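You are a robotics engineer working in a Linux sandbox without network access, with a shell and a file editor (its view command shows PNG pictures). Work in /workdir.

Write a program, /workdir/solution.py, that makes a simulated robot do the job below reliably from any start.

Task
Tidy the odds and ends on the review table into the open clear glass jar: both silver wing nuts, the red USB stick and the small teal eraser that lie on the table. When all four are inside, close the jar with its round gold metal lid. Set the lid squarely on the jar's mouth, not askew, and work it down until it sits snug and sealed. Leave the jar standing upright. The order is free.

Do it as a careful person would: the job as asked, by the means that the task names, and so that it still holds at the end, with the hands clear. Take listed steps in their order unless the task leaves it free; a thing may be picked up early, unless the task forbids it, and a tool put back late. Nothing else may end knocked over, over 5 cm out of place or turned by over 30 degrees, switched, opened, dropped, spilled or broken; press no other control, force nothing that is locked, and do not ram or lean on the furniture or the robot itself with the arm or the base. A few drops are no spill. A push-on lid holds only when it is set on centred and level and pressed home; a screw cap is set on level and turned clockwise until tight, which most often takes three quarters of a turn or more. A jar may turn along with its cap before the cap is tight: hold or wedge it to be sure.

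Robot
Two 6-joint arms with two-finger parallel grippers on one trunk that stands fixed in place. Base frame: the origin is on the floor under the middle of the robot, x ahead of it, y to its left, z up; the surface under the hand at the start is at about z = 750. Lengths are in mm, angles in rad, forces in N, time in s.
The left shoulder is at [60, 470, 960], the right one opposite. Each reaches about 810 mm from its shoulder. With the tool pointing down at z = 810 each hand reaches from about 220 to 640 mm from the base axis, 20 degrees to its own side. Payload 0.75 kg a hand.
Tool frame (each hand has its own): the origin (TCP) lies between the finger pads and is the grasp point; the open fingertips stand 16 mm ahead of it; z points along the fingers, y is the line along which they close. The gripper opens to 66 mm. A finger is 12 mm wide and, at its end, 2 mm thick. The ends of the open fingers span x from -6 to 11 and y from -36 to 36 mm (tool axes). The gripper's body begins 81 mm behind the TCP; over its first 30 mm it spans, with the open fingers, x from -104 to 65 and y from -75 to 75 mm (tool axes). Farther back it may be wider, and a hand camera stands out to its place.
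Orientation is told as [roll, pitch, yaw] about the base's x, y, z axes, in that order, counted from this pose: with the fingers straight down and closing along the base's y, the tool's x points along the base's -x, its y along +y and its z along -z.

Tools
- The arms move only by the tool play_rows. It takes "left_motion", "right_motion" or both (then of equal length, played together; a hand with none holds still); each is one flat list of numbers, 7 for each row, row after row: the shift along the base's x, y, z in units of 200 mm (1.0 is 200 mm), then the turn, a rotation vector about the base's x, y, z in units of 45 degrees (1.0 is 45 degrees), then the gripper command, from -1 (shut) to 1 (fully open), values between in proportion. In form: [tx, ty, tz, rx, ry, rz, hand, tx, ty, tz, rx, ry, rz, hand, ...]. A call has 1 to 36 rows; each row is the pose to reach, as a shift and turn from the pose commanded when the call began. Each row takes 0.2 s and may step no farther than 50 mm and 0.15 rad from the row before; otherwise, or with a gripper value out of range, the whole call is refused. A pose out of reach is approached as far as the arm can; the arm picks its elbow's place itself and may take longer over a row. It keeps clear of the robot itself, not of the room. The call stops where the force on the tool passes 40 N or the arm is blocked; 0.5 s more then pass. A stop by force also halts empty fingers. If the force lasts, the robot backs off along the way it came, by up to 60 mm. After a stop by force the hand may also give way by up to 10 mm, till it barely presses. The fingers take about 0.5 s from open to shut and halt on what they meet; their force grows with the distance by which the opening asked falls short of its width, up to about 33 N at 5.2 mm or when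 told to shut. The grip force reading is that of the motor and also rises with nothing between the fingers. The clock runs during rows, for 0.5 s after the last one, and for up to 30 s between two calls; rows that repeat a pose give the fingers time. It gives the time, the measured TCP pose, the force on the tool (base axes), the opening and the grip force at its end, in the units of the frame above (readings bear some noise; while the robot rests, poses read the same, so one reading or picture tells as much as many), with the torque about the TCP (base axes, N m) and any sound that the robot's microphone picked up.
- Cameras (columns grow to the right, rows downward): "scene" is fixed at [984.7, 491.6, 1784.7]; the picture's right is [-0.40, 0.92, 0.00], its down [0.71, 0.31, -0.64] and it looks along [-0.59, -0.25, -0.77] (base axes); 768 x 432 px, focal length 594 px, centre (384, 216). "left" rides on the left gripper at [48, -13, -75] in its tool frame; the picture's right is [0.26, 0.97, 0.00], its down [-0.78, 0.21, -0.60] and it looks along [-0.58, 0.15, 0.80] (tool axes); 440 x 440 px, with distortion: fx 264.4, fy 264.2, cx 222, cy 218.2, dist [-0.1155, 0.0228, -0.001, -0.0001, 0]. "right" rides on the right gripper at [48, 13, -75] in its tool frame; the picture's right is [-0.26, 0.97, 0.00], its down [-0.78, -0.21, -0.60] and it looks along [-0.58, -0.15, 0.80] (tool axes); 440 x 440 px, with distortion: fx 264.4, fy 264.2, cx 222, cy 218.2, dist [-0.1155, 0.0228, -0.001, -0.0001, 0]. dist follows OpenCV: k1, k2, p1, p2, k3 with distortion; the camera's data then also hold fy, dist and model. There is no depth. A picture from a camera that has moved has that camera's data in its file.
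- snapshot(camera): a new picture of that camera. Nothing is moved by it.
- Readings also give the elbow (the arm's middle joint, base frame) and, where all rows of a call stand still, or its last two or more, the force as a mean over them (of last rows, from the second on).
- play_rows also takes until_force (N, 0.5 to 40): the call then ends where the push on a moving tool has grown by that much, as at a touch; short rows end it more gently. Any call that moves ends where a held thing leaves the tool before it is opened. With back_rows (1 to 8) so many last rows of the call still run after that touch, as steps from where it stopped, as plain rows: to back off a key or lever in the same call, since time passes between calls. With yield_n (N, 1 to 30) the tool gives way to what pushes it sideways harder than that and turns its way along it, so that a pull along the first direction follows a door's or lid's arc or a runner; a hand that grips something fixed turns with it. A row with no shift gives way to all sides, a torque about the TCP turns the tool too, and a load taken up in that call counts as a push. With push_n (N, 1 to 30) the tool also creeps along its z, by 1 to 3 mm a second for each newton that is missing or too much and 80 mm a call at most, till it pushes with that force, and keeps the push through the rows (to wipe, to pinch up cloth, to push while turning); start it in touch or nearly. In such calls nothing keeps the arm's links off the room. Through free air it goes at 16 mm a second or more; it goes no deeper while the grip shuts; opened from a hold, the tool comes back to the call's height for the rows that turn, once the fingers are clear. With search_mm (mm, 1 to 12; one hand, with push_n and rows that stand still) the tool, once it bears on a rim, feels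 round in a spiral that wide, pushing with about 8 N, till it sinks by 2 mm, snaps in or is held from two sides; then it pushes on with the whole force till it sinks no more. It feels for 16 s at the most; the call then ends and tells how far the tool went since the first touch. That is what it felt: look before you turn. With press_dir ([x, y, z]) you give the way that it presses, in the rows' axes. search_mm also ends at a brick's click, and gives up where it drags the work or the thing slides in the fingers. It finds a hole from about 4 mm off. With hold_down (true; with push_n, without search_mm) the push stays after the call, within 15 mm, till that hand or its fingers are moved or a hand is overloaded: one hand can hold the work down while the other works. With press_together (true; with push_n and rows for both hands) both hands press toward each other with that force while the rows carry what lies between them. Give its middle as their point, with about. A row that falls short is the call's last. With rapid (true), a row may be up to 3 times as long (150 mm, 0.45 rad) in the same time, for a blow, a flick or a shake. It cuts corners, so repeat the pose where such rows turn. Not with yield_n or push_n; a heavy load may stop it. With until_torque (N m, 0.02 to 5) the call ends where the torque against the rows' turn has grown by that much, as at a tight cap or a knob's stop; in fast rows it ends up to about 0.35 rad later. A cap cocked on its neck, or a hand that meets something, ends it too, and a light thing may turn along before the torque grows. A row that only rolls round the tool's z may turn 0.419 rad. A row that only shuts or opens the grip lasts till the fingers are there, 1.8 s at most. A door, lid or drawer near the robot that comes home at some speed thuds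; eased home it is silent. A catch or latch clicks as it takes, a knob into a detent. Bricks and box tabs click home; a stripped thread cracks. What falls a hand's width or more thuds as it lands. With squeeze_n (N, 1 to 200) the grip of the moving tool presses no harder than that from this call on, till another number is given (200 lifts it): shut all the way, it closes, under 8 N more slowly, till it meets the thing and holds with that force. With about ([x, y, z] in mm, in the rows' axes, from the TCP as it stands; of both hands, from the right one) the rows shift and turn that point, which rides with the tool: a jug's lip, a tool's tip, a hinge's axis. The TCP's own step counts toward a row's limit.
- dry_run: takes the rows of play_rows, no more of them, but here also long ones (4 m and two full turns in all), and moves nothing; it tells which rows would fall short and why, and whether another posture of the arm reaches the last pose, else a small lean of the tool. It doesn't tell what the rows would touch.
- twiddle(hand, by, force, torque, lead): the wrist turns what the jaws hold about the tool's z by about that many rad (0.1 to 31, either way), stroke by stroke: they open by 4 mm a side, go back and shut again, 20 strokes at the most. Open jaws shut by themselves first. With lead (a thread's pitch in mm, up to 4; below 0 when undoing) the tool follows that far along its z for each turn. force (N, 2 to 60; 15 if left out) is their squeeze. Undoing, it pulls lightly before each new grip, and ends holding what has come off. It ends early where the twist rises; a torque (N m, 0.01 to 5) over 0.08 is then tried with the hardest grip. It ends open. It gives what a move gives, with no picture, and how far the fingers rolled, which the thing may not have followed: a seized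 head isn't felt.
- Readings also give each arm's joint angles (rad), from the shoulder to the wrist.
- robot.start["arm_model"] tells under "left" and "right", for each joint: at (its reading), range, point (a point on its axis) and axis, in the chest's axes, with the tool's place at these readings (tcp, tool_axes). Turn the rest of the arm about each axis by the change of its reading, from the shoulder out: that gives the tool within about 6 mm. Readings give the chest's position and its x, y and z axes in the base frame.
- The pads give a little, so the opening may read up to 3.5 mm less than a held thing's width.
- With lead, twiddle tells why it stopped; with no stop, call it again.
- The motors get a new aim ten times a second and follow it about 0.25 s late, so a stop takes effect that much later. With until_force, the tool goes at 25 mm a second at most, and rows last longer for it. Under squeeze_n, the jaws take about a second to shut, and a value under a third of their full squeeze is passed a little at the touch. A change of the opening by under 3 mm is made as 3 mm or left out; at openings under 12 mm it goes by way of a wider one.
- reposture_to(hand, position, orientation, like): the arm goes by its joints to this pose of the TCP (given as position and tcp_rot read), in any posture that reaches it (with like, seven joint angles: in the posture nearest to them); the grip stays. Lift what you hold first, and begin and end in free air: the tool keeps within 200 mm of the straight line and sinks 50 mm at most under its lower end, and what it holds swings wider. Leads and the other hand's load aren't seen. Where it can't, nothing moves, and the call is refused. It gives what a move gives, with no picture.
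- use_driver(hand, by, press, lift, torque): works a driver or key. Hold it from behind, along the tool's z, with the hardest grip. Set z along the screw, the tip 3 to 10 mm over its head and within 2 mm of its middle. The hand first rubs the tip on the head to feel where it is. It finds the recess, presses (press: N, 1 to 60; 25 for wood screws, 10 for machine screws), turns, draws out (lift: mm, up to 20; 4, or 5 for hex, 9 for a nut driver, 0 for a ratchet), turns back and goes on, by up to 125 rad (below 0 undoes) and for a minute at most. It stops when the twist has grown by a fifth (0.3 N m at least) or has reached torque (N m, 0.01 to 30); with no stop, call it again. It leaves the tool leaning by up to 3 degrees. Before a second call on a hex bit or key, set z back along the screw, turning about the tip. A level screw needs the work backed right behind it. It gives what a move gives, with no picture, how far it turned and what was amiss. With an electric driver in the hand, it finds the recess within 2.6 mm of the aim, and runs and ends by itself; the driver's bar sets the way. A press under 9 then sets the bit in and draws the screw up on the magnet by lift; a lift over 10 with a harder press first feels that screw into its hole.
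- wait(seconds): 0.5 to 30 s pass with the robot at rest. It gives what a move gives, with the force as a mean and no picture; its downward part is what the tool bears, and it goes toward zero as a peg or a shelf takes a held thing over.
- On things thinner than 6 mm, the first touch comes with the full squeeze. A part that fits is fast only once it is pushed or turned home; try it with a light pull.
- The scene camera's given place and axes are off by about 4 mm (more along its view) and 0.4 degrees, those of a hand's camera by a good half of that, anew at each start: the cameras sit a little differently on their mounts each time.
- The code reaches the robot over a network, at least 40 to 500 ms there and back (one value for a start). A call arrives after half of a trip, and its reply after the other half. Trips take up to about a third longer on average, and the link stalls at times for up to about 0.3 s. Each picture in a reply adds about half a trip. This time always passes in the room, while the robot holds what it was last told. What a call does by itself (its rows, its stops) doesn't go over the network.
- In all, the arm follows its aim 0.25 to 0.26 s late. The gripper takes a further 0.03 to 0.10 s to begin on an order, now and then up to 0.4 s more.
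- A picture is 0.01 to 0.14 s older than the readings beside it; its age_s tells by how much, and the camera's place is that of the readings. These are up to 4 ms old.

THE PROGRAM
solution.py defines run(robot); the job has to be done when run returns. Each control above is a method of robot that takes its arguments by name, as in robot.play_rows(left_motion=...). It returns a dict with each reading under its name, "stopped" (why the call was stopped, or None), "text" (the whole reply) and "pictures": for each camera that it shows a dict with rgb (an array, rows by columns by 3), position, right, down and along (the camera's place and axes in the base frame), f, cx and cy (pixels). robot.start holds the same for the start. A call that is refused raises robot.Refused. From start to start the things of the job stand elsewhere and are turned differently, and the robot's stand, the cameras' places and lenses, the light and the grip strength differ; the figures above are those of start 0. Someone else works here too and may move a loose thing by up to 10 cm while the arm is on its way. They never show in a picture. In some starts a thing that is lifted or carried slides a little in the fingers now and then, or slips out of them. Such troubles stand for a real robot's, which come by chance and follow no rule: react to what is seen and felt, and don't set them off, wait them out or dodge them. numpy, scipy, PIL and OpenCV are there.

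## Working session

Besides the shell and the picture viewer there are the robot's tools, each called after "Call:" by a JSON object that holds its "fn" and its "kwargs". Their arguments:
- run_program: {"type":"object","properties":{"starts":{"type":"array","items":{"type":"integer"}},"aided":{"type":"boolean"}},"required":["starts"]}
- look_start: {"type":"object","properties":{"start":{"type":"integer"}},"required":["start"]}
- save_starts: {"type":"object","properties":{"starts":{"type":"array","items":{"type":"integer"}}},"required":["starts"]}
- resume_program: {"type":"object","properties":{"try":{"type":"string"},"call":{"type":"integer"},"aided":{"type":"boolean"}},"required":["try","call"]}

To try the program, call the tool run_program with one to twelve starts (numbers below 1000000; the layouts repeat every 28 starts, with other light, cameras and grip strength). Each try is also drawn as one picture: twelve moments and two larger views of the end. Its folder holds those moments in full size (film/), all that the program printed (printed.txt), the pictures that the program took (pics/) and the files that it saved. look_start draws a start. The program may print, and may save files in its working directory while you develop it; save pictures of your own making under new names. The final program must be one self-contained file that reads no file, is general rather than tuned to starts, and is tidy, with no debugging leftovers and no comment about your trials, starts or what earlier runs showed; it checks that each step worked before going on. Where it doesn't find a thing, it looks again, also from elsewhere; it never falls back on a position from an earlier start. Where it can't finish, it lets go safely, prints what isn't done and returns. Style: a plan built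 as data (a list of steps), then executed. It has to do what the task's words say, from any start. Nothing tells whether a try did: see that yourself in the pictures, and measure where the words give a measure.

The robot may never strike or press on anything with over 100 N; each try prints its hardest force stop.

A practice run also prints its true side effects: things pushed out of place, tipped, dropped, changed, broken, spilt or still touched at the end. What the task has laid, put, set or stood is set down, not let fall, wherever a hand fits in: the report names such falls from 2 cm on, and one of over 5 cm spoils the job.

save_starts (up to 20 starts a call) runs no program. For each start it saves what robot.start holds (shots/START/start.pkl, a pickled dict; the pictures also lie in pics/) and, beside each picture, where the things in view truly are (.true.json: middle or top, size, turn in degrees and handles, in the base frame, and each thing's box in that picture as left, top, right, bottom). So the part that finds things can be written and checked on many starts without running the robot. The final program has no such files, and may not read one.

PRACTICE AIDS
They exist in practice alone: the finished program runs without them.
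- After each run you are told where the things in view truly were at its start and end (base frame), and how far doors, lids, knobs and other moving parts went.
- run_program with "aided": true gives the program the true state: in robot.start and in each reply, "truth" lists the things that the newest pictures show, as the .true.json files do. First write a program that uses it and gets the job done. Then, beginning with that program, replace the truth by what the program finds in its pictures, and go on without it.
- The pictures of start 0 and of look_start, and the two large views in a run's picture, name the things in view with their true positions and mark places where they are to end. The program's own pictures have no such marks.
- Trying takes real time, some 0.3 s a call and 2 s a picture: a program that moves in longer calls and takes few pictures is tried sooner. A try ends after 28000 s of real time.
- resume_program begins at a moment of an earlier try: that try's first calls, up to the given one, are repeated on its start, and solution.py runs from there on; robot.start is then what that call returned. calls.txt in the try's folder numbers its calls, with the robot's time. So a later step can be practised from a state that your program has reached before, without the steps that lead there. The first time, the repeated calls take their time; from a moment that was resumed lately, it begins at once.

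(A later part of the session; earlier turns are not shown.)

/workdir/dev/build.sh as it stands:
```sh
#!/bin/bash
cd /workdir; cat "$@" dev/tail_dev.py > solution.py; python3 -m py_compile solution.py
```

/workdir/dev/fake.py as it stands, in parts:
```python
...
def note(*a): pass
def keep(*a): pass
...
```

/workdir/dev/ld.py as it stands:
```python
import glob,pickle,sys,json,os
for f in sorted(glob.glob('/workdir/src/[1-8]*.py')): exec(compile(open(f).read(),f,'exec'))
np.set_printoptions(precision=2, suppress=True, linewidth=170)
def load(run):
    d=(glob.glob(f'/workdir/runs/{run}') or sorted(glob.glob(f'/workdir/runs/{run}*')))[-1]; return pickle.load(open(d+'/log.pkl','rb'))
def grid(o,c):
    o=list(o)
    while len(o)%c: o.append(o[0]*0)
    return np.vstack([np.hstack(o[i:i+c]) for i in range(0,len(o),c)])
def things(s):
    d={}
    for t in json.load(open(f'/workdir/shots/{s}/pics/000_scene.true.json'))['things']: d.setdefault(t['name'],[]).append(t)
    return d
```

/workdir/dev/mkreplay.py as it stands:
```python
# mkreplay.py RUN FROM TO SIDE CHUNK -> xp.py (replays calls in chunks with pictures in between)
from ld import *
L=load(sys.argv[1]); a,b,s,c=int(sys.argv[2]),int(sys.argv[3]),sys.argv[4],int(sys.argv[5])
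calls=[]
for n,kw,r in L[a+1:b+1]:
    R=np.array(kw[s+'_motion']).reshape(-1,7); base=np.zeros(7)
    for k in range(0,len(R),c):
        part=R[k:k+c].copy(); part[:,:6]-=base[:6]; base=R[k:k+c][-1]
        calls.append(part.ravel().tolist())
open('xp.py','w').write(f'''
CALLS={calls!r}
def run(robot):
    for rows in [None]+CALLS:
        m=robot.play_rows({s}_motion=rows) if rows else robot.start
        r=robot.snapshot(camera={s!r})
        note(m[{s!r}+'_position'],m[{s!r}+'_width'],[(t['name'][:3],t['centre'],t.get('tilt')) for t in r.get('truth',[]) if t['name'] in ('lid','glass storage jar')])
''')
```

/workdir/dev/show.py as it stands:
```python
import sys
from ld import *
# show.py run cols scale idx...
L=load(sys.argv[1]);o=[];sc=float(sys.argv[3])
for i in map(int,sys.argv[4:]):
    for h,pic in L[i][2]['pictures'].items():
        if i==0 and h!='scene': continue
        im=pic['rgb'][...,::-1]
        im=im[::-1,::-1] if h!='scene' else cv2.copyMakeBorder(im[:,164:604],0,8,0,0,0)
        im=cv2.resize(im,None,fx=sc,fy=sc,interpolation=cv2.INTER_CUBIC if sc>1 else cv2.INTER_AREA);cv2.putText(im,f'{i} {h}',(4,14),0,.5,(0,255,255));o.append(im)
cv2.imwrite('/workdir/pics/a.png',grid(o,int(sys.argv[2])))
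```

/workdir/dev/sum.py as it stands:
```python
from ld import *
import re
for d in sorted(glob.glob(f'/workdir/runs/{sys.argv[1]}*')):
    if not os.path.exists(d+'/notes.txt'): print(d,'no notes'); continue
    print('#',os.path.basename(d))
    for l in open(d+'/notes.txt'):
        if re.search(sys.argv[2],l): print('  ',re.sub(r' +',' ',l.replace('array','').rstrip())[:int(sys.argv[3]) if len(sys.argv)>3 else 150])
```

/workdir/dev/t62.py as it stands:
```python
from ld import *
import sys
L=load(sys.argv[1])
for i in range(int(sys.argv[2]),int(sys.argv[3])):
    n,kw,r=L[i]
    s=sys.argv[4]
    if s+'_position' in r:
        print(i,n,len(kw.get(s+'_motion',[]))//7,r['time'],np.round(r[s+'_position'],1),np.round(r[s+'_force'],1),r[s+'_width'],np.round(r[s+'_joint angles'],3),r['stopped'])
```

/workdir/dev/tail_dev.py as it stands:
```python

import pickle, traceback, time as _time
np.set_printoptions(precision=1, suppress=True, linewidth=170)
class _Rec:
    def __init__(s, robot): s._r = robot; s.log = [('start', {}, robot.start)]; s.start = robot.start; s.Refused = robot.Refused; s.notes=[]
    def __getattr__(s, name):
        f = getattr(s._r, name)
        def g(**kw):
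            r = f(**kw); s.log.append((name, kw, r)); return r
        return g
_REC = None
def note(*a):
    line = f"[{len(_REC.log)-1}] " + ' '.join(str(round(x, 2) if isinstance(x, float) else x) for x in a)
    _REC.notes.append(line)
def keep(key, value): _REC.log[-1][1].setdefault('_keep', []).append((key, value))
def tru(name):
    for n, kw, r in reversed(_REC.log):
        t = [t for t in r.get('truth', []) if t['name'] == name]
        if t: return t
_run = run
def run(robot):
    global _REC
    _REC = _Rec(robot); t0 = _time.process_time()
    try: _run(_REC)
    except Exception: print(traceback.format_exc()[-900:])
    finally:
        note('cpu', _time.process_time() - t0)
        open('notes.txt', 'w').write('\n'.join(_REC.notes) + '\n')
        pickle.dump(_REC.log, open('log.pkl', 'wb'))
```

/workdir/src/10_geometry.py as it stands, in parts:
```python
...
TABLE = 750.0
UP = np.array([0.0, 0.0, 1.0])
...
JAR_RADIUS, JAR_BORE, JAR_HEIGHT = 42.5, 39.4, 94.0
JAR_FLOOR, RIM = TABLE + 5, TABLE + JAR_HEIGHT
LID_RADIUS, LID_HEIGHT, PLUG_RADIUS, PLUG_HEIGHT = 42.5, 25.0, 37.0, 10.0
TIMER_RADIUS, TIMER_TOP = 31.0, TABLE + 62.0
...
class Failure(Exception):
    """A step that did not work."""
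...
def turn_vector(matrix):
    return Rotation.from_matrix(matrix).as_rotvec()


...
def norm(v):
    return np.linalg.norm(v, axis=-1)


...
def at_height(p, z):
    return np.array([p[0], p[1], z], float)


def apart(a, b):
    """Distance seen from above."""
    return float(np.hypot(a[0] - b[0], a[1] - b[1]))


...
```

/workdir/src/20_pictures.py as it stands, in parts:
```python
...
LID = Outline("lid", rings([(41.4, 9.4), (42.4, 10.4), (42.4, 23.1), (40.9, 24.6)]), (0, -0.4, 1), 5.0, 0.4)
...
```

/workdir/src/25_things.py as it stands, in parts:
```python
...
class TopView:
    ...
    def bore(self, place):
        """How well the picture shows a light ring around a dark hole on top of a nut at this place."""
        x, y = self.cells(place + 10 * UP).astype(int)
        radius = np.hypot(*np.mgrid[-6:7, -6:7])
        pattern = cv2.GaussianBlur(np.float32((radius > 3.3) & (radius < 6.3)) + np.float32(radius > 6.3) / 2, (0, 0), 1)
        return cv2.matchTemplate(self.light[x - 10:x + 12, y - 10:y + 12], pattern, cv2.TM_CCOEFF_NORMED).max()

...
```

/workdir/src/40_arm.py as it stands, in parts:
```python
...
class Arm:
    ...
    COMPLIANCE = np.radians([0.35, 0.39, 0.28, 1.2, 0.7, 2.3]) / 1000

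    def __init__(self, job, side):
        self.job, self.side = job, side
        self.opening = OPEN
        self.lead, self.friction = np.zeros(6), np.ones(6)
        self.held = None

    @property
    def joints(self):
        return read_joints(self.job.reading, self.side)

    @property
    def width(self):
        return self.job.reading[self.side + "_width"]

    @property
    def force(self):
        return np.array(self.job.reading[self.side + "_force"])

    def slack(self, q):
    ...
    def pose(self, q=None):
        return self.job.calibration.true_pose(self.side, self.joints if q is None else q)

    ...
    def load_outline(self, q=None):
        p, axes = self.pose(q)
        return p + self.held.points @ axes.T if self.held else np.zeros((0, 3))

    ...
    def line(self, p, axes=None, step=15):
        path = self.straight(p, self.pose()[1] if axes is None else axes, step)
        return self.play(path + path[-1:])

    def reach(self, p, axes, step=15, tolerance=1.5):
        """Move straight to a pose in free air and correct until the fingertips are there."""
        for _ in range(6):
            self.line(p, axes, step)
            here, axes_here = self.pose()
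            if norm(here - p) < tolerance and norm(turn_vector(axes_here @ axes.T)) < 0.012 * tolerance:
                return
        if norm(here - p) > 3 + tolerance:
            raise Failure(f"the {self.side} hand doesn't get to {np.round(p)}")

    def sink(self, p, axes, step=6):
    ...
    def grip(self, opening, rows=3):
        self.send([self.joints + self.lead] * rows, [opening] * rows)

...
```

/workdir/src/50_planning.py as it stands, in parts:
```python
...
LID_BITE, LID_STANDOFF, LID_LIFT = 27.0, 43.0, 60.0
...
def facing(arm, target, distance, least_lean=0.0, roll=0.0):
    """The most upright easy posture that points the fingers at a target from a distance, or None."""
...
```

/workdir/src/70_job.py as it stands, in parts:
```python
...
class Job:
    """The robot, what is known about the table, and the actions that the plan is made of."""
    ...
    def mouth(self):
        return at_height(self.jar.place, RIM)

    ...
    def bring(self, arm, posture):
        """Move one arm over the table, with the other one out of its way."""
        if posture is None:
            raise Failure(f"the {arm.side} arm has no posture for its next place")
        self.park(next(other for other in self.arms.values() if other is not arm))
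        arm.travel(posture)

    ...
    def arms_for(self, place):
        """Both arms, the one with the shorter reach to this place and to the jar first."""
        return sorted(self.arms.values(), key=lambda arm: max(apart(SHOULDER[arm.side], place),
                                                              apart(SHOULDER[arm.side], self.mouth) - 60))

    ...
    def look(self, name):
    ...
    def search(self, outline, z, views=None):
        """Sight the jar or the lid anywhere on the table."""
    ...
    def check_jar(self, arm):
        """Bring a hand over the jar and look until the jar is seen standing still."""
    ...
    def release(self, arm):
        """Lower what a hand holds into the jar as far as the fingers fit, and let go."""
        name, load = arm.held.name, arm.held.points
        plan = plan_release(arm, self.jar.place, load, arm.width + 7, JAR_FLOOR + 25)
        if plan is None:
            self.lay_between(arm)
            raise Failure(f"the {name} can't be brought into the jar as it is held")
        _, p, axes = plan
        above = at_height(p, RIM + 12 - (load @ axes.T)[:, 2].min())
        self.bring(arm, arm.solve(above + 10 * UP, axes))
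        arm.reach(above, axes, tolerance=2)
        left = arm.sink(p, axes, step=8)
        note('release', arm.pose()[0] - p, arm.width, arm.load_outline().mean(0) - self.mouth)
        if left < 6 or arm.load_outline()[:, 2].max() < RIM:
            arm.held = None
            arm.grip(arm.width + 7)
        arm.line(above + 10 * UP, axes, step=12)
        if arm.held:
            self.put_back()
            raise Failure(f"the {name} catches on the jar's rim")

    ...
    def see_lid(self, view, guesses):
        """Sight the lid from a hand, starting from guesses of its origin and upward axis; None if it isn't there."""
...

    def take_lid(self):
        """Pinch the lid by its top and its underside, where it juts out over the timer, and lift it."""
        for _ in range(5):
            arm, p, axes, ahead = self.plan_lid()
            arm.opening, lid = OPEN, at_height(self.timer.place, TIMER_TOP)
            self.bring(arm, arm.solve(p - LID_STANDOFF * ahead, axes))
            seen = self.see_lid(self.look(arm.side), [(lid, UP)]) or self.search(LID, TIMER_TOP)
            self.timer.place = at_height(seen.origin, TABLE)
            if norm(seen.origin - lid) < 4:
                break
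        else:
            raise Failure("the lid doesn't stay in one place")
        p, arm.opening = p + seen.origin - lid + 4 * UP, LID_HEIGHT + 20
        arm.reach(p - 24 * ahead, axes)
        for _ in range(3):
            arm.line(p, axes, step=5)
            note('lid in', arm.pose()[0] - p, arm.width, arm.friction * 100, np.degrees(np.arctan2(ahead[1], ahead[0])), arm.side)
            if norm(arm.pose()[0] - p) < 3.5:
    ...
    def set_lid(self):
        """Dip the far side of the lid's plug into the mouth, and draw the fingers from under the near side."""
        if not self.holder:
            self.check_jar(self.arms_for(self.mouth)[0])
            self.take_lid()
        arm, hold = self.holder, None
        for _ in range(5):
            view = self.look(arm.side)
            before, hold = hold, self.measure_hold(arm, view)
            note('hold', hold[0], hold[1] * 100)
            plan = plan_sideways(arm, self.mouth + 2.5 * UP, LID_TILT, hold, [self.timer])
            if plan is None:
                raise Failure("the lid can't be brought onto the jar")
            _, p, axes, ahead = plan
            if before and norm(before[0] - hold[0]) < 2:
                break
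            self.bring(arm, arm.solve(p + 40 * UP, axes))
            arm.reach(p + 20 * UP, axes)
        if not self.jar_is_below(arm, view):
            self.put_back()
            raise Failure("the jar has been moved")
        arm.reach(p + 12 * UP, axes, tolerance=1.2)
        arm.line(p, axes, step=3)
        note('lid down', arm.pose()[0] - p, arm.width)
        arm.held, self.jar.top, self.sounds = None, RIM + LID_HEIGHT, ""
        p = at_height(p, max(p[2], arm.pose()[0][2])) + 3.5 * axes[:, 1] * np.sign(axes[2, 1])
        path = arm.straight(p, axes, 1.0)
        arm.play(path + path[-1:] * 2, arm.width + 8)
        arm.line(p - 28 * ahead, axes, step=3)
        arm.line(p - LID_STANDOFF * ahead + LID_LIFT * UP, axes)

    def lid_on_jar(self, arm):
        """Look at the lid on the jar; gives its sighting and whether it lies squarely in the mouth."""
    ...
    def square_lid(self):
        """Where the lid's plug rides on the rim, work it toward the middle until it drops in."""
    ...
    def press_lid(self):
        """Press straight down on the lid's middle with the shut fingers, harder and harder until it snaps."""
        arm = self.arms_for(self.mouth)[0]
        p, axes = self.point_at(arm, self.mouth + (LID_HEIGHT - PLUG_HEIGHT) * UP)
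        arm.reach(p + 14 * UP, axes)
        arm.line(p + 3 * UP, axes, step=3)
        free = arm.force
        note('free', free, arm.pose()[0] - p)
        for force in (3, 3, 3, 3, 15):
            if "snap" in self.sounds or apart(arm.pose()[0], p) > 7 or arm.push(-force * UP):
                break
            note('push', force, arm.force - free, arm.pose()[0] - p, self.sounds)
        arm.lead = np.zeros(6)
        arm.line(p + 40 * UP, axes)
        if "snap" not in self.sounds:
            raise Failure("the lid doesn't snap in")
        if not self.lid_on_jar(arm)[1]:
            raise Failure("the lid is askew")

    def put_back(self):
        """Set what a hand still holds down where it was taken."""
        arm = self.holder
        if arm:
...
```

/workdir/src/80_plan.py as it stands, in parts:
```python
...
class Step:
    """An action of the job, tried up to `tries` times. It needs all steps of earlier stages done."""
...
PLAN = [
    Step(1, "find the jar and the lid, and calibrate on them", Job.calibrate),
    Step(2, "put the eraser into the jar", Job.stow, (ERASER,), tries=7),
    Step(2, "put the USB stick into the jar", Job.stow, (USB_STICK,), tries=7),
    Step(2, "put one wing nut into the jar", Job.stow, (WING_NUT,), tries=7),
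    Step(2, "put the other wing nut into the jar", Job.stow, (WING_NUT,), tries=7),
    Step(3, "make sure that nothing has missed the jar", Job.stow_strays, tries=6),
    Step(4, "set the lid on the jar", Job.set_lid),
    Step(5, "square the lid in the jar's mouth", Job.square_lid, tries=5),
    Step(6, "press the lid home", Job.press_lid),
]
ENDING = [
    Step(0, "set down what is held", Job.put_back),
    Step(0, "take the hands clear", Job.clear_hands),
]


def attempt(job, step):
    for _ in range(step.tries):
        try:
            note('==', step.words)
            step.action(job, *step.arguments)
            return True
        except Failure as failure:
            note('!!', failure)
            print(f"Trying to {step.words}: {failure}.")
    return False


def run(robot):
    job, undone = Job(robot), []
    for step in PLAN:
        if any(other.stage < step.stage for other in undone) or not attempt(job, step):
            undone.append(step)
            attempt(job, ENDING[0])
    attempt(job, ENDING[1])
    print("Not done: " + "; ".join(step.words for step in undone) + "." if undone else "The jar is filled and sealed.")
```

Call:
{"fn": "resume_program", "kwargs": {"try": "028_start115", "call": 153, "aided": true}}

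```text
start 115: the program ran to its end; ended at 359 s after 19 calls; force stops 0; side effects: none; picture: runs/030_start115/film.png
truly, at the start (base frame, mm): wing nut middle [451.0, 167.0, 760.0], turned -40.0 degrees; glass storage jar middle [341.0, 7.0, 797.0], turned -32.0 degrees; wing nut middle [462.0, 241.0, 760.0], turned 102.0 degrees; usb stick middle [354.0, 345.0, 754.0], turned -73.0 degrees; eraser middle [392.0, -350.0, 756.0], turned -3.0 degrees; lid middle [470.0, -120.0, 825.0], turned -90.0 degrees; dial middle [470.0, -120.0, 798.0], turned to 0.0 degrees (shut 0.0, open 355.0); kitchen timer middle [470.0, -120.0, 767.0], turned -90.0 degrees
truly, at the end (base frame, mm): wing nut middle [342.0, 1.0, 776.0], turned -57.0 degrees; glass storage jar middle [341.0, 7.0, 797.0], turned -32.0 degrees; wing nut middle [341.0, 35.0, 770.0], turned 36.0 degrees; usb stick middle [354.0, 19.0, 759.0], turned -41.0 degrees; eraser middle [340.0, 2.0, 761.0], turned -42.0 degrees; lid middle [342.0, 8.0, 848.0], turned -71.0 degrees; dial middle [470.0, -120.0, 798.0], turned to 0.0 degrees (shut 0.0, open 355.0); kitchen timer middle [470.0, -120.0, 767.0], turned -90.0 degrees; padlock middle [640.0, -100.0, 757.0], turned -70.0 degrees; index card middle [625.0, -230.0, 751.0], turned -87.0 degrees; digital calliper middle [624.0, 99.0, 754.0], turned -90.0 degrees; calliper slider middle [633.0, 156.0, 757.0], slid to 12.0 (shut 0.0, open 145.0)
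truly, parts that move: dial turns from 0 (shut) to 355 (open) degrees: 0 at the start, 0 to 0 on the way, 0 at the end; calliper slider slides from 0 (shut) to 145 (open) mm: 12 at the start, 12 to 12 on the way, 12 at the end; tare button slides from 0 (shut) to 2 (open) mm: -0 at the start, -0 to -0 on the way, -0 at the end
```

```bash
cd /workdir/dev; cut -c1-150 ../runs/030_start115/notes.txt; python3 show.py 030_start115 4 0.72 1 3 7 9 11 13 15 17
```

```text
[1] [319.7, -26.4, 869.6] 24.4 [('gla', [341.0, 7.0, 797.0], 0), ('lid', [342.0, 8.0, 858.0], 14)]
[3] [319.9, -25.7, 870.1] 32.5 [('gla', [341.0, 7.0, 797.0], 0), ('lid', [343.0, 9.0, 856.0], 13)]
[5] [320.6, -25.4, 872.5] 32.5 [('gla', [341.0, 7.0, 797.0], 0), ('lid', [343.0, 9.0, 857.0], 15)]
[7] [320.6, -24.9, 873.1] 32.5 [('gla', [341.0, 7.0, 797.0], 0), ('lid', [343.0, 10.0, 857.0], 15)]
[9] [316.0, -31.4, 873.3] 32.5 [('gla', [341.0, 7.0, 797.0], 0), ('lid', [343.0, 9.0, 851.0], 6)]
[11] [312.0, -37.8, 874.1] 32.5 [('gla', [341.0, 7.0, 797.0], 0), ('lid', [342.0, 8.0, 848.0], 0)]
[13] [307.2, -44.7, 874.5] 32.5 [('gla', [341.0, 7.0, 797.0], 0), ('lid', [342.0, 8.0, 848.0], 0)]
[15] [305.5, -47.1, 875.1] 32.5 [('gla', [341.0, 7.0, 797.0], 0), ('lid', [342.0, 8.0, 848.0], 0)]
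[17] [302.4, -55.9, 911.9] 32.5 [('gla', [341.0, 7.0, 797.0], 0), ('lid', [342.0, 8.0, 848.0], 0)]
[19] [299.6, -61.3, 937.0] 32.5 [('gla', [341.0, 7.0, 797.0], 0), ('lid', [342.0, 8.0, 848.0], 0)]
[19] cpu 0.1
```

```bash
cd /workdir/dev; python3 mkreplay.py 028_start115 153 156 right 36; cd ..; dev/build.sh src/[1-8]*.py dev/xp.py
```

```text
(no output)
```

Call:
{"fn": "resume_program", "kwargs": {"try": "028_start115", "call": 153, "aided": true}}

```text
start 115: the program ran to its end; ended at 351 s after 7 calls; force stops 0; side effects: none; picture: runs/031_start115/film.png
truly, at the start (base frame, mm): wing nut middle [451.0, 167.0, 760.0], turned -40.0 degrees; glass storage jar middle [341.0, 7.0, 797.0], turned -32.0 degrees; wing nut middle [462.0, 241.0, 760.0], turned 102.0 degrees; usb stick middle [354.0, 345.0, 754.0], turned -73.0 degrees; eraser middle [392.0, -350.0, 756.0], turned -3.0 degrees; lid middle [470.0, -120.0, 825.0], turned -90.0 degrees; dial middle [470.0, -120.0, 798.0], turned to 0.0 degrees (shut 0.0, open 355.0); kitchen timer middle [470.0, -120.0, 767.0], turned -90.0 degrees
truly, at the end (base frame, mm): wing nut middle [343.0, 2.0, 776.0], turned -56.0 degrees; glass storage jar middle [341.0, 8.0, 797.0], turned -32.0 degrees; wing nut middle [341.0, 35.0, 770.0], turned 36.0 degrees; usb stick middle [355.0, 19.0, 759.0], turned -41.0 degrees; eraser middle [340.0, 3.0, 761.0], turned -42.0 degrees; lid middle [341.0, 8.0, 848.0], turned -72.0 degrees; dial middle [470.0, -120.0, 798.0], turned to 0.0 degrees (shut 0.0, open 355.0); kitchen timer middle [470.0, -120.0, 767.0], turned -90.0 degrees; padlock middle [640.0, -100.0, 757.0], turned -70.0 degrees; index card middle [625.0, -230.0,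 751.0], turned -87.0 degrees; digital calliper middle [624.0, 99.0, 754.0], turned -90.0 degrees; calliper slider middle [633.0, 156.0, 757.0], slid to 12.0 (shut 0.0, open 145.0)
truly, parts that move: dial turns from 0 (shut) to 355 (open) degrees: 0 at the start, 0 to 0 on the way, 0 at the end; calliper slider slides from 0 (shut) to 145 (open) mm: 12 at the start, 12 to 12 on the way, 12 at the end; tare button slides from 0 (shut) to 2 (open) mm: -0 at the start, -0 to -0 on the way, -0 at the end
```

```bash
cd /workdir/dev; cut -c1-150 ../runs/031_start115/notes.txt; python3 t62.py 028_start115 152 158 right; python3 t62.py 028_start112 161 167 right
```

```text
[1] [319.7, -26.4, 869.6] 24.4 [('gla', [341.0, 7.0, 797.0], 0), ('lid', [342.0, 8.0, 858.0], 14)]
[3] [320.4, -25.7, 872.6] 32.5 [('gla', [341.0, 7.0, 797.0], 0), ('lid', [343.0, 9.0, 857.0], 15)]
[5] [305.4, -46.7, 873.9] 32.5 [('gla', [341.0, 8.0, 797.0], 0), ('lid', [341.0, 8.0, 848.0], 0)]
[7] [299.0, -60.7, 936.4] 32.5 [('gla', [341.0, 8.0, 797.0], 0), ('lid', [341.0, 8.0, 848.0], 0)]
[7] cpu 0.05
152 play_rows 2 339.0 [319.1 -25.9 881.7] [-5.7 -6.3  7.3] 24.4 [ 1.04  0.46  0.    2.21 -0.02 -0.85  1.61] None
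153 play_rows 5 340.8 [319.7 -26.3 869.4] [-4.3 -8.5  8.1] 24.4 [ 1.04  0.5   0.    2.21 -0.01 -0.87  1.6 ] None
154 play_rows 7 343.1 [320.2 -25.8 872.7] [ -0.5  -2.3 -10.7] 32.5 [ 1.04  0.49  0.    2.21 -0.01 -0.86  1.6 ] None
155 play_rows 11 346.2 [305.3 -46.5 873.9] [  5.8  11.5 -10.5] 32.5 [ 1.04  0.45  0.    2.31  0.   -0.93  1.6 ] None
156 play_rows 6 348.2 [299.2 -60.6 936.2] [  5.1  10.4 -10.4] 32.5 [ 1.04  0.21  0.    2.37 -0.01 -0.74  1.6 ] None
157 play_rows 3 349.7 [300.5 -61.8 990.3] [ -1.2  -0.2 -11.5] 32.5 [ 1.03  0.04  0.    2.33 -0.03 -0.53  1.62] None
161 play_rows 2 325.5 [420.6   0.4 884.4] [ -9.1 -10.4   5.7] 24.5 [ 0.9   0.61  0.    1.9  -0.06 -0.7   1.57] None
162 play_rows 6 327.4 [419.1   0.5 872.6] [-3.7 -4.2  6.5] 24.5 [ 0.91  0.64  0.    1.9  -0.05 -0.72  1.55] None
163 play_rows 6 329.4 [420.2   0.7 875.9] [-3.4 -3.  -9.6] 32.5 [ 0.9   0.63  0.    1.89 -0.07 -0.7   1.57] None
164 play_rows 11 332.3 [403.8 -21.8 878. ] [ 9.3 10.8 -8.9] 32.5 [ 0.91  0.57  0.    2.01 -0.05 -0.77  1.56] None
165 play_rows 6 334.3 [395.5 -32.5 938. ] [ 8.1 10.5 -9.1] 32.5 [ 0.91  0.38  0.    2.07 -0.05 -0.64  1.56] None
166 play_rows 3 335.7 [394.4 -31.3 991.6] [-1.9 -1.3 -8.9] 32.5 [ 0.91  0.25  0.    2.04 -0.07 -0.47  1.58] None
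```

```bash
cd /workdir; python3 - <<'E'
def sub(f,a,b):
    s=open(f).read(); assert s.count(a)==1,(f,a,s.count(a)); open(f,'w').write(s.replace(a,b))
sub('src/40_arm.py','''        """Move straight to a pose in free air and correct until the fingertips are there."""
        for _ in range(6):
            self.line(p, axes, step)
            here, axes_here = self.pose()
            if norm(here - p) < tolerance and norm(turn_vector(axes_here @ axes.T)) < 0.012 * tolerance:
                return
        if norm(here - p) > 3 + tolerance:
            raise Failure(f"the {self.side} hand doesn't get to {np.round(p)}")
''','''        """Move straight to a pose in free air and correct it, asking less and less where the joints stick."""
        for allowed in tolerance + np.array([0, 0, 0, 0.5, 1, 1.5, 2, 2.5, 3, 3]):
            self.line(p, axes, step)
            here, axes_here = self.pose()
            if norm(here - p) < allowed and norm(turn_vector(axes_here @ axes.T)) < 0.012 * allowed:
                return
        raise Failure(f"the {self.side} hand doesn't get to {np.round(p)}")
''')
sub('src/40_arm.py','''    @property
    def force(self):
        return np.array(self.job.reading[self.side + "_force"])

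''','')
J='src/70_job.py'
sub(J,'if left < 6 or arm.load_outline()','if left < 9 or arm.load_outline()')
sub(J,'''        free = arm.force
        note('free', free, arm.pose()[0] - p)
''','''        note('free', arm.pose()[0] - p)
''')
sub(J,"note('push', force, arm.force - free, arm.pose()[0] - p, self.sounds)","note('push', force, arm.pose()[0] - p, self.sounds)")
sub(J,'''        if "snap" not in self.sounds:
            raise Failure("the lid doesn't snap in")
        if not self.lid_on_jar(arm)[1]:
            raise Failure("the lid is askew")
''','''        if not self.lid_on_jar(arm)[1]:
            self.square_lid()
            raise Failure("the lid has gone askew")
        if "snap" not in self.sounds:
            raise Failure("the lid doesn't snap in")
''')
sub(J,'''    def take_lid(self):
''','''    def find_lid(self):
        """Search the table for the lid, and make sure from close by that it lies at the timer's height."""
        guess = self.search(LID, TIMER_TOP).origin
        arm = self.arms_for(guess)[0]
        self.bring(arm, facing(arm, guess + LID.middle, 130))
        seen = self.see_lid(self.look(arm.side), [(guess, UP)])
        if seen is None or abs(seen.origin[2] - TIMER_TOP) > 15:
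            raise Failure("the lid doesn't lie where a finger gets under it")
        return seen

    def take_lid(self):
''')
sub(J,"[(lid, UP)]) or self.search(LID, TIMER_TOP)","[(lid, UP)]) or self.find_lid()")
sub(J,'''            if norm(seen.origin - lid) < 4:
''','''            if norm(seen.origin - lid) < 4 and norm(arm.pose()[0] - p) < 2 * LID_STANDOFF:
''')
sub(J,'''        """Dip the far side of the lid's plug into the mouth, and draw the fingers from under the near side."""
        if not self.holder:
            self.check_jar(self.arms_for(self.mouth)[0])
            self.take_lid()
        arm, hold = self.holder, None
        for _ in range(5):
''','''        """Carry the lid to the jar and leave it on the mouth."""
        if not self.holder:
            self.check_jar(self.arms_for(self.mouth)[0])
            self.take_lid()
        arm, self.sounds = self.holder, ""
        try:
            self.let_lid_go(arm, *self.lower_lid(arm))
        except Slipped:
            if apart(arm.pose()[0], self.mouth) > 2 * JAR_RADIUS:
                raise
        self.jar.top = RIM + LID_HEIGHT

    def lower_lid(self, arm):
        """Dip the far side of the lid's plug into the mouth; gives the hand's pose and level direction."""
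        hold = None
        for _ in range(5):
''')
sub(J,'''        arm.held, self.jar.top, self.sounds = None, RIM + LID_HEIGHT, ""
''','''        return p, axes, ahead

    def let_lid_go(self, arm, p, axes, ahead):
        """Lift the upper finger off the lid, and draw the lower one from under its near side."""
        arm.held = None
''')
P='src/80_plan.py'
sub(P,'Job.set_lid),','Job.set_lid, tries=5),')
sub(P,'Job.press_lid),','Job.press_lid, tries=4),')
sub(P,'Job.calibrate),','Job.calibrate, tries=4),')
E
cat > dev/final.py <<'E'
import ast,glob
src=''.join(open(f).read() for f in sorted(glob.glob('/workdir/src/[1-8]*.py')))
def isnote(n): return isinstance(n,ast.Expr) and isinstance(n.value,ast.Call) and getattr(n.value.func,'id','') in('note','keep')
drop=set()
for n in ast.walk(ast.parse(src)):
    if isnote(n) or (isinstance(n,ast.If) and not n.orelse and all(map(isnote,n.body))): drop|=set(range(n.lineno,n.end_lineno+1))
out=''.join(l for k,l in enumerate(src.splitlines(True),1) if k not in drop and '# DEV' not in l).rstrip()+'\n'
open('/workdir/dev/final_out.py','w').write(out)
t=ast.parse(out)
names={n.id for n in ast.walk(t) if isinstance(n,ast.Name) and isinstance(n.ctx,ast.Load)}|{n.attr for n in ast.walk(t) if isinstance(n,ast.Attribute) and isinstance(n.ctx,ast.Load)}
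defs={n.name for n in ast.walk(t) if isinstance(n,(ast.FunctionDef,ast.ClassDef))}|{n.id for n in ast.walk(t) if isinstance(n,ast.Name) and isinstance(n.ctx,ast.Store)}|{n.attr for n in ast.walk(t) if isinstance(n,ast.Attribute) and isinstance(n.ctx,ast.Store)}
print('unused',defs-names,'| lines',out.count('\n'),'| long',[k for k,l in enumerate(out.splitlines(),1) if len(l)>120],'| note' , 'note(' in out, 'keep(' in out)
for f in ast.walk(t):
    if isinstance(f,ast.FunctionDef):
        st={n.id for n in ast.walk(f) if isinstance(n,ast.Name) and isinstance(n.ctx,ast.Store)}|{a.arg for a in f.args.args}
        ld={n.id for n in ast.walk(f) if isinstance(n,ast.Name) and isinstance(n.ctx,ast.Load)}
        if st-ld-{'_','self'}: print(f.name,st-ld-{'_','self'})
E
python3 dev/final.py
```

```text
unused {'run', '_'} | lines 1644 | long [597] | note False False
```

```bash
cd /workdir; python3 - <<'E'
def sub(f,a,b):
    s=open(f).read(); assert s.count(a)==1,(f,a,s.count(a)); open(f,'w').write(s.replace(a,b))
J='src/70_job.py'
sub(J,'''[(lid, UP)]) or self.find_lid()
            self.timer.place = at_height(seen.origin, TABLE)
            if norm(seen.origin - lid) < 4 and norm(arm.pose()[0] - p) < 2 * LID_STANDOFF:
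''','''[(lid, UP)])
            self.timer.place = at_height((seen or self.find_lid()).origin, TABLE)
            if seen and norm(seen.origin - lid) < 4:
''')
sub('src/25_things.py','''        pattern = cv2.GaussianBlur(np.float32((radius > 3.3) & (radius < 6.3)) + np.float32(radius > 6.3) / 2, (0, 0), 1)
''','''        pattern = np.float32((radius > 3.3) & (radius < 6.3)) + np.float32(radius > 6.3) / 2
        pattern = cv2.GaussianBlur(pattern, (0, 0), 1)
''')
E
python3 dev/final.py; cat > dev/x10.py <<'E'

# lid faults by start: wrong timer place; drop over the jar; drop over the table
_plan = list(PLAN)
def shift(self):
    self.timer.place = self.timer.place + [0, -70, 0]
_below = Job.jar_is_below
def drop_below(self, arm, view):
    Job.jar_is_below = _below
    arm.grip(45, 4); arm.grip(0, 5)
_hold = Job.measure_hold
def drop_away(self, arm, view):
    Job.measure_hold = _hold
    p, axes = arm.pose()
    arm.line(p + [-20, -110, -40], axes)
    arm.grip(60, 4); arm.line(p + [-60, -140, -40], axes); arm.grip(0, 5)
def choose(self):
    x = self.timer.place
    k = int(self.reading['right_position'][2] * 10) % 3
    k = MODE.get((round(x[0] / 50), round(x[1] / 50)), k)
    note('mode', k)
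    if k == 0: shift(self)
    if k == 1: Job.jar_is_below = drop_below
    if k == 2: Job.measure_hold = drop_away
MODE = {(9, -2): 0, (10, -3): 1, (9, -3): 2}
PLAN[:] = [_plan[0], Step(1, 'fault', choose)] + _plan[6:]
E
dev/build.sh src/[1-8]*.py dev/x10.py
```

```text
unused {'_', 'run'} | lines 1645 | long [] | note False False
```

Call:
{"fn": "run_program", "kwargs": {"starts": [115,117,116], "aided": true}}

```text
start 115: the program ran to its end; ended at 204 s after 83 calls; force stops 0; side effects: none; picture: runs/032_start115/film.png
truly, at the start (base frame, mm): wing nut middle [451.0, 167.0, 760.0], turned -40.0 degrees; glass storage jar middle [341.0, 7.0, 797.0], turned -32.0 degrees; wing nut middle [462.0, 241.0, 760.0], turned 102.0 degrees; usb stick middle [354.0, 345.0, 754.0], turned -73.0 degrees; eraser middle [392.0, -350.0, 756.0], turned -3.0 degrees; lid middle [470.0, -120.0, 825.0], turned -90.0 degrees; dial middle [470.0, -120.0, 798.0], turned to 0.0 degrees (shut 0.0, open 355.0); kitchen timer middle [470.0, -120.0, 767.0], turned -90.0 degrees
truly, at the end (base frame, mm): wing nut middle [451.0, 167.0, 760.0], turned -40.0 degrees; glass storage jar middle [342.0, 8.0, 797.0], turned -32.0 degrees; wing nut middle [462.0, 241.0, 760.0], turned 102.0 degrees; usb stick middle [354.0, 345.0, 754.0], turned -73.0 degrees; eraser middle [392.0, -350.0, 756.0], turned -3.0 degrees; rubber stamp middle [630.0, -380.0, 785.0], turned -90.0 degrees; dial middle [470.0, -120.0, 798.0], turned to 0.0 degrees (shut 0.0, open 355.0)
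truly, parts that move: dial turns from 0 (shut) to 355 (open) degrees: 0 at the start, 0 to 0 on the way, 0 at the end; calliper slider slides from 0 (shut) to 145 (open) mm: 12 at the start, 12 to 12 on the way, 12 at the end; ink pad lid turns from 0 (shut) to 150 (open) degrees: -0 at the start, -0 to -0 on the way, -0 at the end; torch button slides from 0 (shut) to 2 (open) mm: -0 at the start, -0 to -0 on the way, -0 at the end; tare button slides from 0 (shut) to 2 (open) mm: -0 at the start, -0 to -0 on the way, -0 at the end; scale power button slides from 0 (shut) to 2 (open) mm: -0 at the start, -0 to -0 on the way, -0 at the end
The jar is filled and sealed.

start 117: the program ran to its end; ended at 160 s after 74 calls; force stops 0; side effects: none; picture: runs/032_start117/film.png
truly, at the start (base frame, mm): wing nut middle [581.0, 111.0, 760.0], turned 44.0 degrees; glass storage jar middle [464.0, 13.0, 797.0], turned -142.0 degrees; wing nut middle [367.0, 153.0, 760.0], turned 33.0 degrees; usb stick middle [445.0, 396.0, 754.0], turned 84.0 degrees; eraser middle [381.0, -266.0, 756.0], turned -125.0 degrees; lid middle [520.0, -170.0, 825.0], turned -90.0 degrees; dial middle [520.0, -170.0, 798.0], turned to 0.0 degrees (shut 0.0, open 355.0); kitchen timer middle [520.0, -170.0, 767.0], turned -90.0 degrees; padlock middle [690.0, -150.0, 757.0], turned -70.0 degrees
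truly, at the end (base frame, mm): wing nut middle [581.0, 111.0, 760.0], turned 44.0 degrees; glass storage jar middle [464.0, 13.0, 797.0], turned -142.0 degrees; wing nut middle [367.0, 153.0, 760.0], turned 33.0 degrees; usb stick middle [445.0, 396.0, 754.0], turned 84.0 degrees; eraser middle [397.0, -259.0, 756.0], turned -126.0 degrees; dial middle [520.0, -170.0, 798.0], turned to 0.0 degrees (shut 0.0, open 355.0)
truly, parts that move: dial turns from 0 (shut) to 355 (open) degrees: 0 at the start, 0 to 0 on the way, 0 at the end; calliper slider slides from 0 (shut) to 145 (open) mm: 12 at the start, 12 to 12 on the way, 12 at the end; torch button slides from 0 (shut) to 2 (open) mm: -0 at the start, -0 to -0 on the way, -0 at the end; tare button slides from 0 (shut) to 2 (open) mm: -0 at the start, -0 to -0 on the way, -0 at the end; ink pad lid turns from 0 (shut) to 150 (open) degrees: -0 at the start, -0 to -0 on the way, -0 at the end; scale power button slides from 0 (shut) to 2 (open) mm: -0 at the start, -0 to -0 on the way, -0 at the end
The jar is filled and sealed.

start 116: the program ran to its end; ended at 248 s after 99 calls; force stops 0; side effects: none; picture: runs/032_start116/film.png
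truly, at the start (base frame, mm): wing nut middle [447.0, 113.0, 760.0], turned -176.0 degrees; glass storage jar middle [348.0, -85.0, 797.0], turned 112.0 degrees; wing nut middle [356.0, 96.0, 760.0], turned 142.0 degrees; usb stick middle [365.0, 330.0, 754.0], turned 46.0 degrees; eraser middle [496.0, -246.0, 756.0], turned -151.0 degrees; lid middle [470.0, -170.0, 825.0], turned -90.0 degrees; dial middle [470.0, -170.0, 798.0], turned to 0.0 degrees (shut 0.0, open 355.0); kitchen timer middle [470.0, -170.0, 767.0], turned -90.0 degrees; calliper slider middle [633.0, 106.0, 757.0], slid to 12.0 (shut 0.0, open 145.0); digital calliper middle [624.0, 49.0, 754.0], turned -90.0 degrees; tare button middle [644.0, 204.0, 768.0], slid to -0.0 (shut 0.0, open 2.0); scale power button middle [644.0, 296.0, 768.0], slid to -0.0 (shut 0.0, open 2.0)
truly, at the end (base frame, mm): wing nut middle [447.0, 113.0, 760.0], turned -176.0 degrees; glass storage jar middle [348.0, -85.0, 797.0], turned 112.0 degrees; wing nut middle [356.0, 96.0, 760.0], turned 142.0 degrees; usb stick middle [365.0, 330.0, 754.0], turned 46.0 degrees; eraser middle [501.0, -243.0, 756.0], turned -151.0 degrees; lid middle [440.0, -276.0, 763.0], turned -99.0 degrees; dial middle [470.0, -170.0, 798.0], turned to 0.0 degrees (shut 0.0, open 355.0); rubber stamp middle [630.0, -430.0, 785.0], turned -90.0 degrees; kitchen timer middle [470.0, -170.0, 767.0], turned -90.0 degrees
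truly, parts that move: dial turns from 0 (shut) to 355 (open) degrees: 0 at the start, 0 to 0 on the way, 0 at the end; calliper slider slides from 0 (shut) to 145 (open) mm: 12 at the start, 12 to 12 on the way, 12 at the end; tare button slides from 0 (shut) to 2 (open) mm: -0 at the start, -0 to -0 on the way, -0 at the end; scale power button slides from 0 (shut) to 2 (open) mm: -0 at the start, -0 to -0 on the way, -0 at the end; ink pad lid turns from 0 (shut) to 150 (open) degrees: -0 at the start, -0 to -0 on the way, -0 at the end; torch button slides from 0 (shut) to 2 (open) mm: -0 at the start, -0 to -0 on the way, -0 at the end; small carton lid turns from 0 (shut) to 150 (open) degrees: -0 at the start, -0 to -0 on the way, -0 at the end
Trying to set the lid on the jar: the lid has slipped out of the fingers.
Trying to set the lid on the jar: the lid doesn't lie where a finger gets under it.
Trying to set the lid on the jar: the lid doesn't lie where a finger gets under it.
Trying to set the lid on the jar: the lid doesn't lie where a finger gets under it.
Trying to set the lid on the jar: the lid doesn't lie where a finger gets under it.
Not done: set the lid on the jar; square the lid in the jar's mouth; press the lid home.
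```

```bash
cd /workdir/dev; python3 sum.py 032 'mode|!!|\] lid (left|right|grip)|snap' 100
```

```text
# 032_start115
   [32] mode 0
   [44] lid right [ 2.4 -1.3 1.7] [-0.7 0.5 0. ] 0.95 0.79 1.0
   [48] lid right [-0.4 -0.5 0.9] [-0.2 0.1 0. ] 1.0 0.72 1.0
   [51] lid grip [-1.5 0.4 -3. ] 24.6
   [53] lid right [ 2.3 -0.3 0.8] [-1.2 0.1 -0. ] 0.84 0.55 0.87
   [59] lid right [2.8 0.8 0.8] [-11.7 5.7 -0.2] 0.75 0.55 0.88
   [74] lid left [ 1. 0.9 -2.3] [-0.8 -0.6 0. ] 0.98 0.71 1.0
   [79] push 3 [ 0.2 -0.3 1. ] snap
   [82] lid left [ 0.6 -0.2 -3.2] [-0.8 -0.7 0. ] 0.97 0.7 1.0
# 032_start116
   [33] mode 2
   [39] lid right [ 0.5 0.6 -0.9] [0.1 0.3 0. ] 0.96 0.65 1.0
   [42] lid grip [-0.5 0.7 -2.6] 25.0
   [48] !! the lid has slipped out of the fingers
   [62] !! the lid doesn't lie where a finger gets under it
   [74] !! the lid doesn't lie where a finger gets under it
   [86] !! the lid doesn't lie where a finger gets under it
   [98] !! the lid doesn't lie where a finger gets under it
# 032_start117
   [31] mode 1
   [37] lid right [ 0.5 -0.5 0.5] [-0. 0.1 0. ] 0.96 0.7 1.0
   [42] lid grip [-0.3 0.5 1.1] 24.4
   [44] lid right [ 1.4 -0.8 0.4] [-3.9 4.9 -0. ] 0.89 0.56 0.88
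   [47] lid right [ 1.5 -0.3 0.2] [-10.3 8.5 -0. ] 0.87 0.57 0.88
   [54] lid left [ 1. -12.3 -0. ] [-28.7 20.7 0.8] 0.8 0.4 0.91
   [65] lid left [ 0.1 -0.4 -2.3] [-0.5 -0.4 0. ] 0.96 0.68 1.0
   [70] push 3 [0.8 0.4 1.8] snap
   [73] lid left [ 0.1 -0.2 -3.2] [-0.5 -0.5 0. ] 0.97 0.67 1.0
```

```bash
cd /workdir; python3 - <<'E'
def sub(f,a,b):
    s=open(f).read(); assert s.count(a)==1,(f,a,s.count(a)); open(f,'w').write(s.replace(a,b))
P='src/80_plan.py'
sub(P,'''ENDING = [
    Step(0, "set down what is held", Job.put_back),
    Step(0, "take the hands clear", Job.clear_hands),
]
''','''LET_GO = Step(0, "set down what is held", Job.put_back)
RETREAT = Step(0, "take the hands clear", Job.clear_hands)
''')
sub(P,'''def attempt(job, step):
''','''def attempt(job, step):
    """Try a step until it works. A fit that breaks down on a bad picture counts as a failed try."""
''')
sub(P,'except Failure as failure:','except (Failure, ValueError, cv2.error) as failure:')
sub(P,'ENDING[0]','LET_GO')
sub(P,'''    attempt(job, ENDING[1])
    print("Not done: " + "; ".join(step.words for step in undone) + "." if undone else "The jar is filled and sealed.")
''','''    if not attempt(job, RETREAT):
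        undone.append(RETREAT)
    if undone:
        print("Not done: " + "; ".join(step.words for step in undone) + ".")
    else:
        print("The jar is filled and sealed.")
''')
E
python3 dev/final.py; cp dev/final_out.py solution.py; python3 -m py_compile solution.py; grep -nE 'open\(|pickle|truth|import ' solution.py; tail -52 solution.py
```

```text
unused {'run', '_'} | lines 1648 | long [] | note False False
7:import itertools
8:from dataclasses import dataclass, field, replace
9:from typing import Callable
11:import cv2
12:import numpy as np
13:from scipy.optimize import least_squares
14:from scipy.spatial.transform import Rotation


# ---------------------------------------------------------------- the plan

@dataclass
class Step:
    """An action of the job, tried up to `tries` times. It needs all steps of earlier stages done."""
    stage: int
    words: str
    action: Callable
    arguments: tuple = ()
    tries: int = 3


PLAN = [
    Step(1, "find the jar and the lid, and calibrate on them", Job.calibrate, tries=4),
    Step(2, "put the eraser into the jar", Job.stow, (ERASER,), tries=7),
    Step(2, "put the USB stick into the jar", Job.stow, (USB_STICK,), tries=7),
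    Step(2, "put one wing nut into the jar", Job.stow, (WING_NUT,), tries=7),
    Step(2, "put the other wing nut into the jar", Job.stow, (WING_NUT,), tries=7),
    Step(3, "make sure that nothing has missed the jar", Job.stow_strays, tries=6),
    Step(4, "set the lid on the jar", Job.set_lid, tries=5),
    Step(5, "square the lid in the jar's mouth", Job.square_lid, tries=5),
    Step(6, "press the lid home", Job.press_lid, tries=4),
]
LET_GO = Step(0, "set down what is held", Job.put_back)
RETREAT = Step(0, "take the hands clear", Job.clear_hands)


def attempt(job, step):
    """Try a step until it works. A fit that breaks down on a bad picture counts as a failed try."""
    for _ in range(step.tries):
        try:
            step.action(job, *step.arguments)
            return True
        except (Failure, ValueError, cv2.error) as failure:
            print(f"Trying to {step.words}: {failure}.")
    return False


def run(robot):
    job, undone = Job(robot), []
    for step in PLAN:
        if any(other.stage < step.stage for other in undone) or not attempt(job, step):
            undone.append(step)
            attempt(job, LET_GO)
    if not attempt(job, RETREAT):
        undone.append(RETREAT)
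    if undone:
        print("Not done: " + "; ".join(step.words for step in undone) + ".")
    else:
        print("The jar is filled and sealed.")
```

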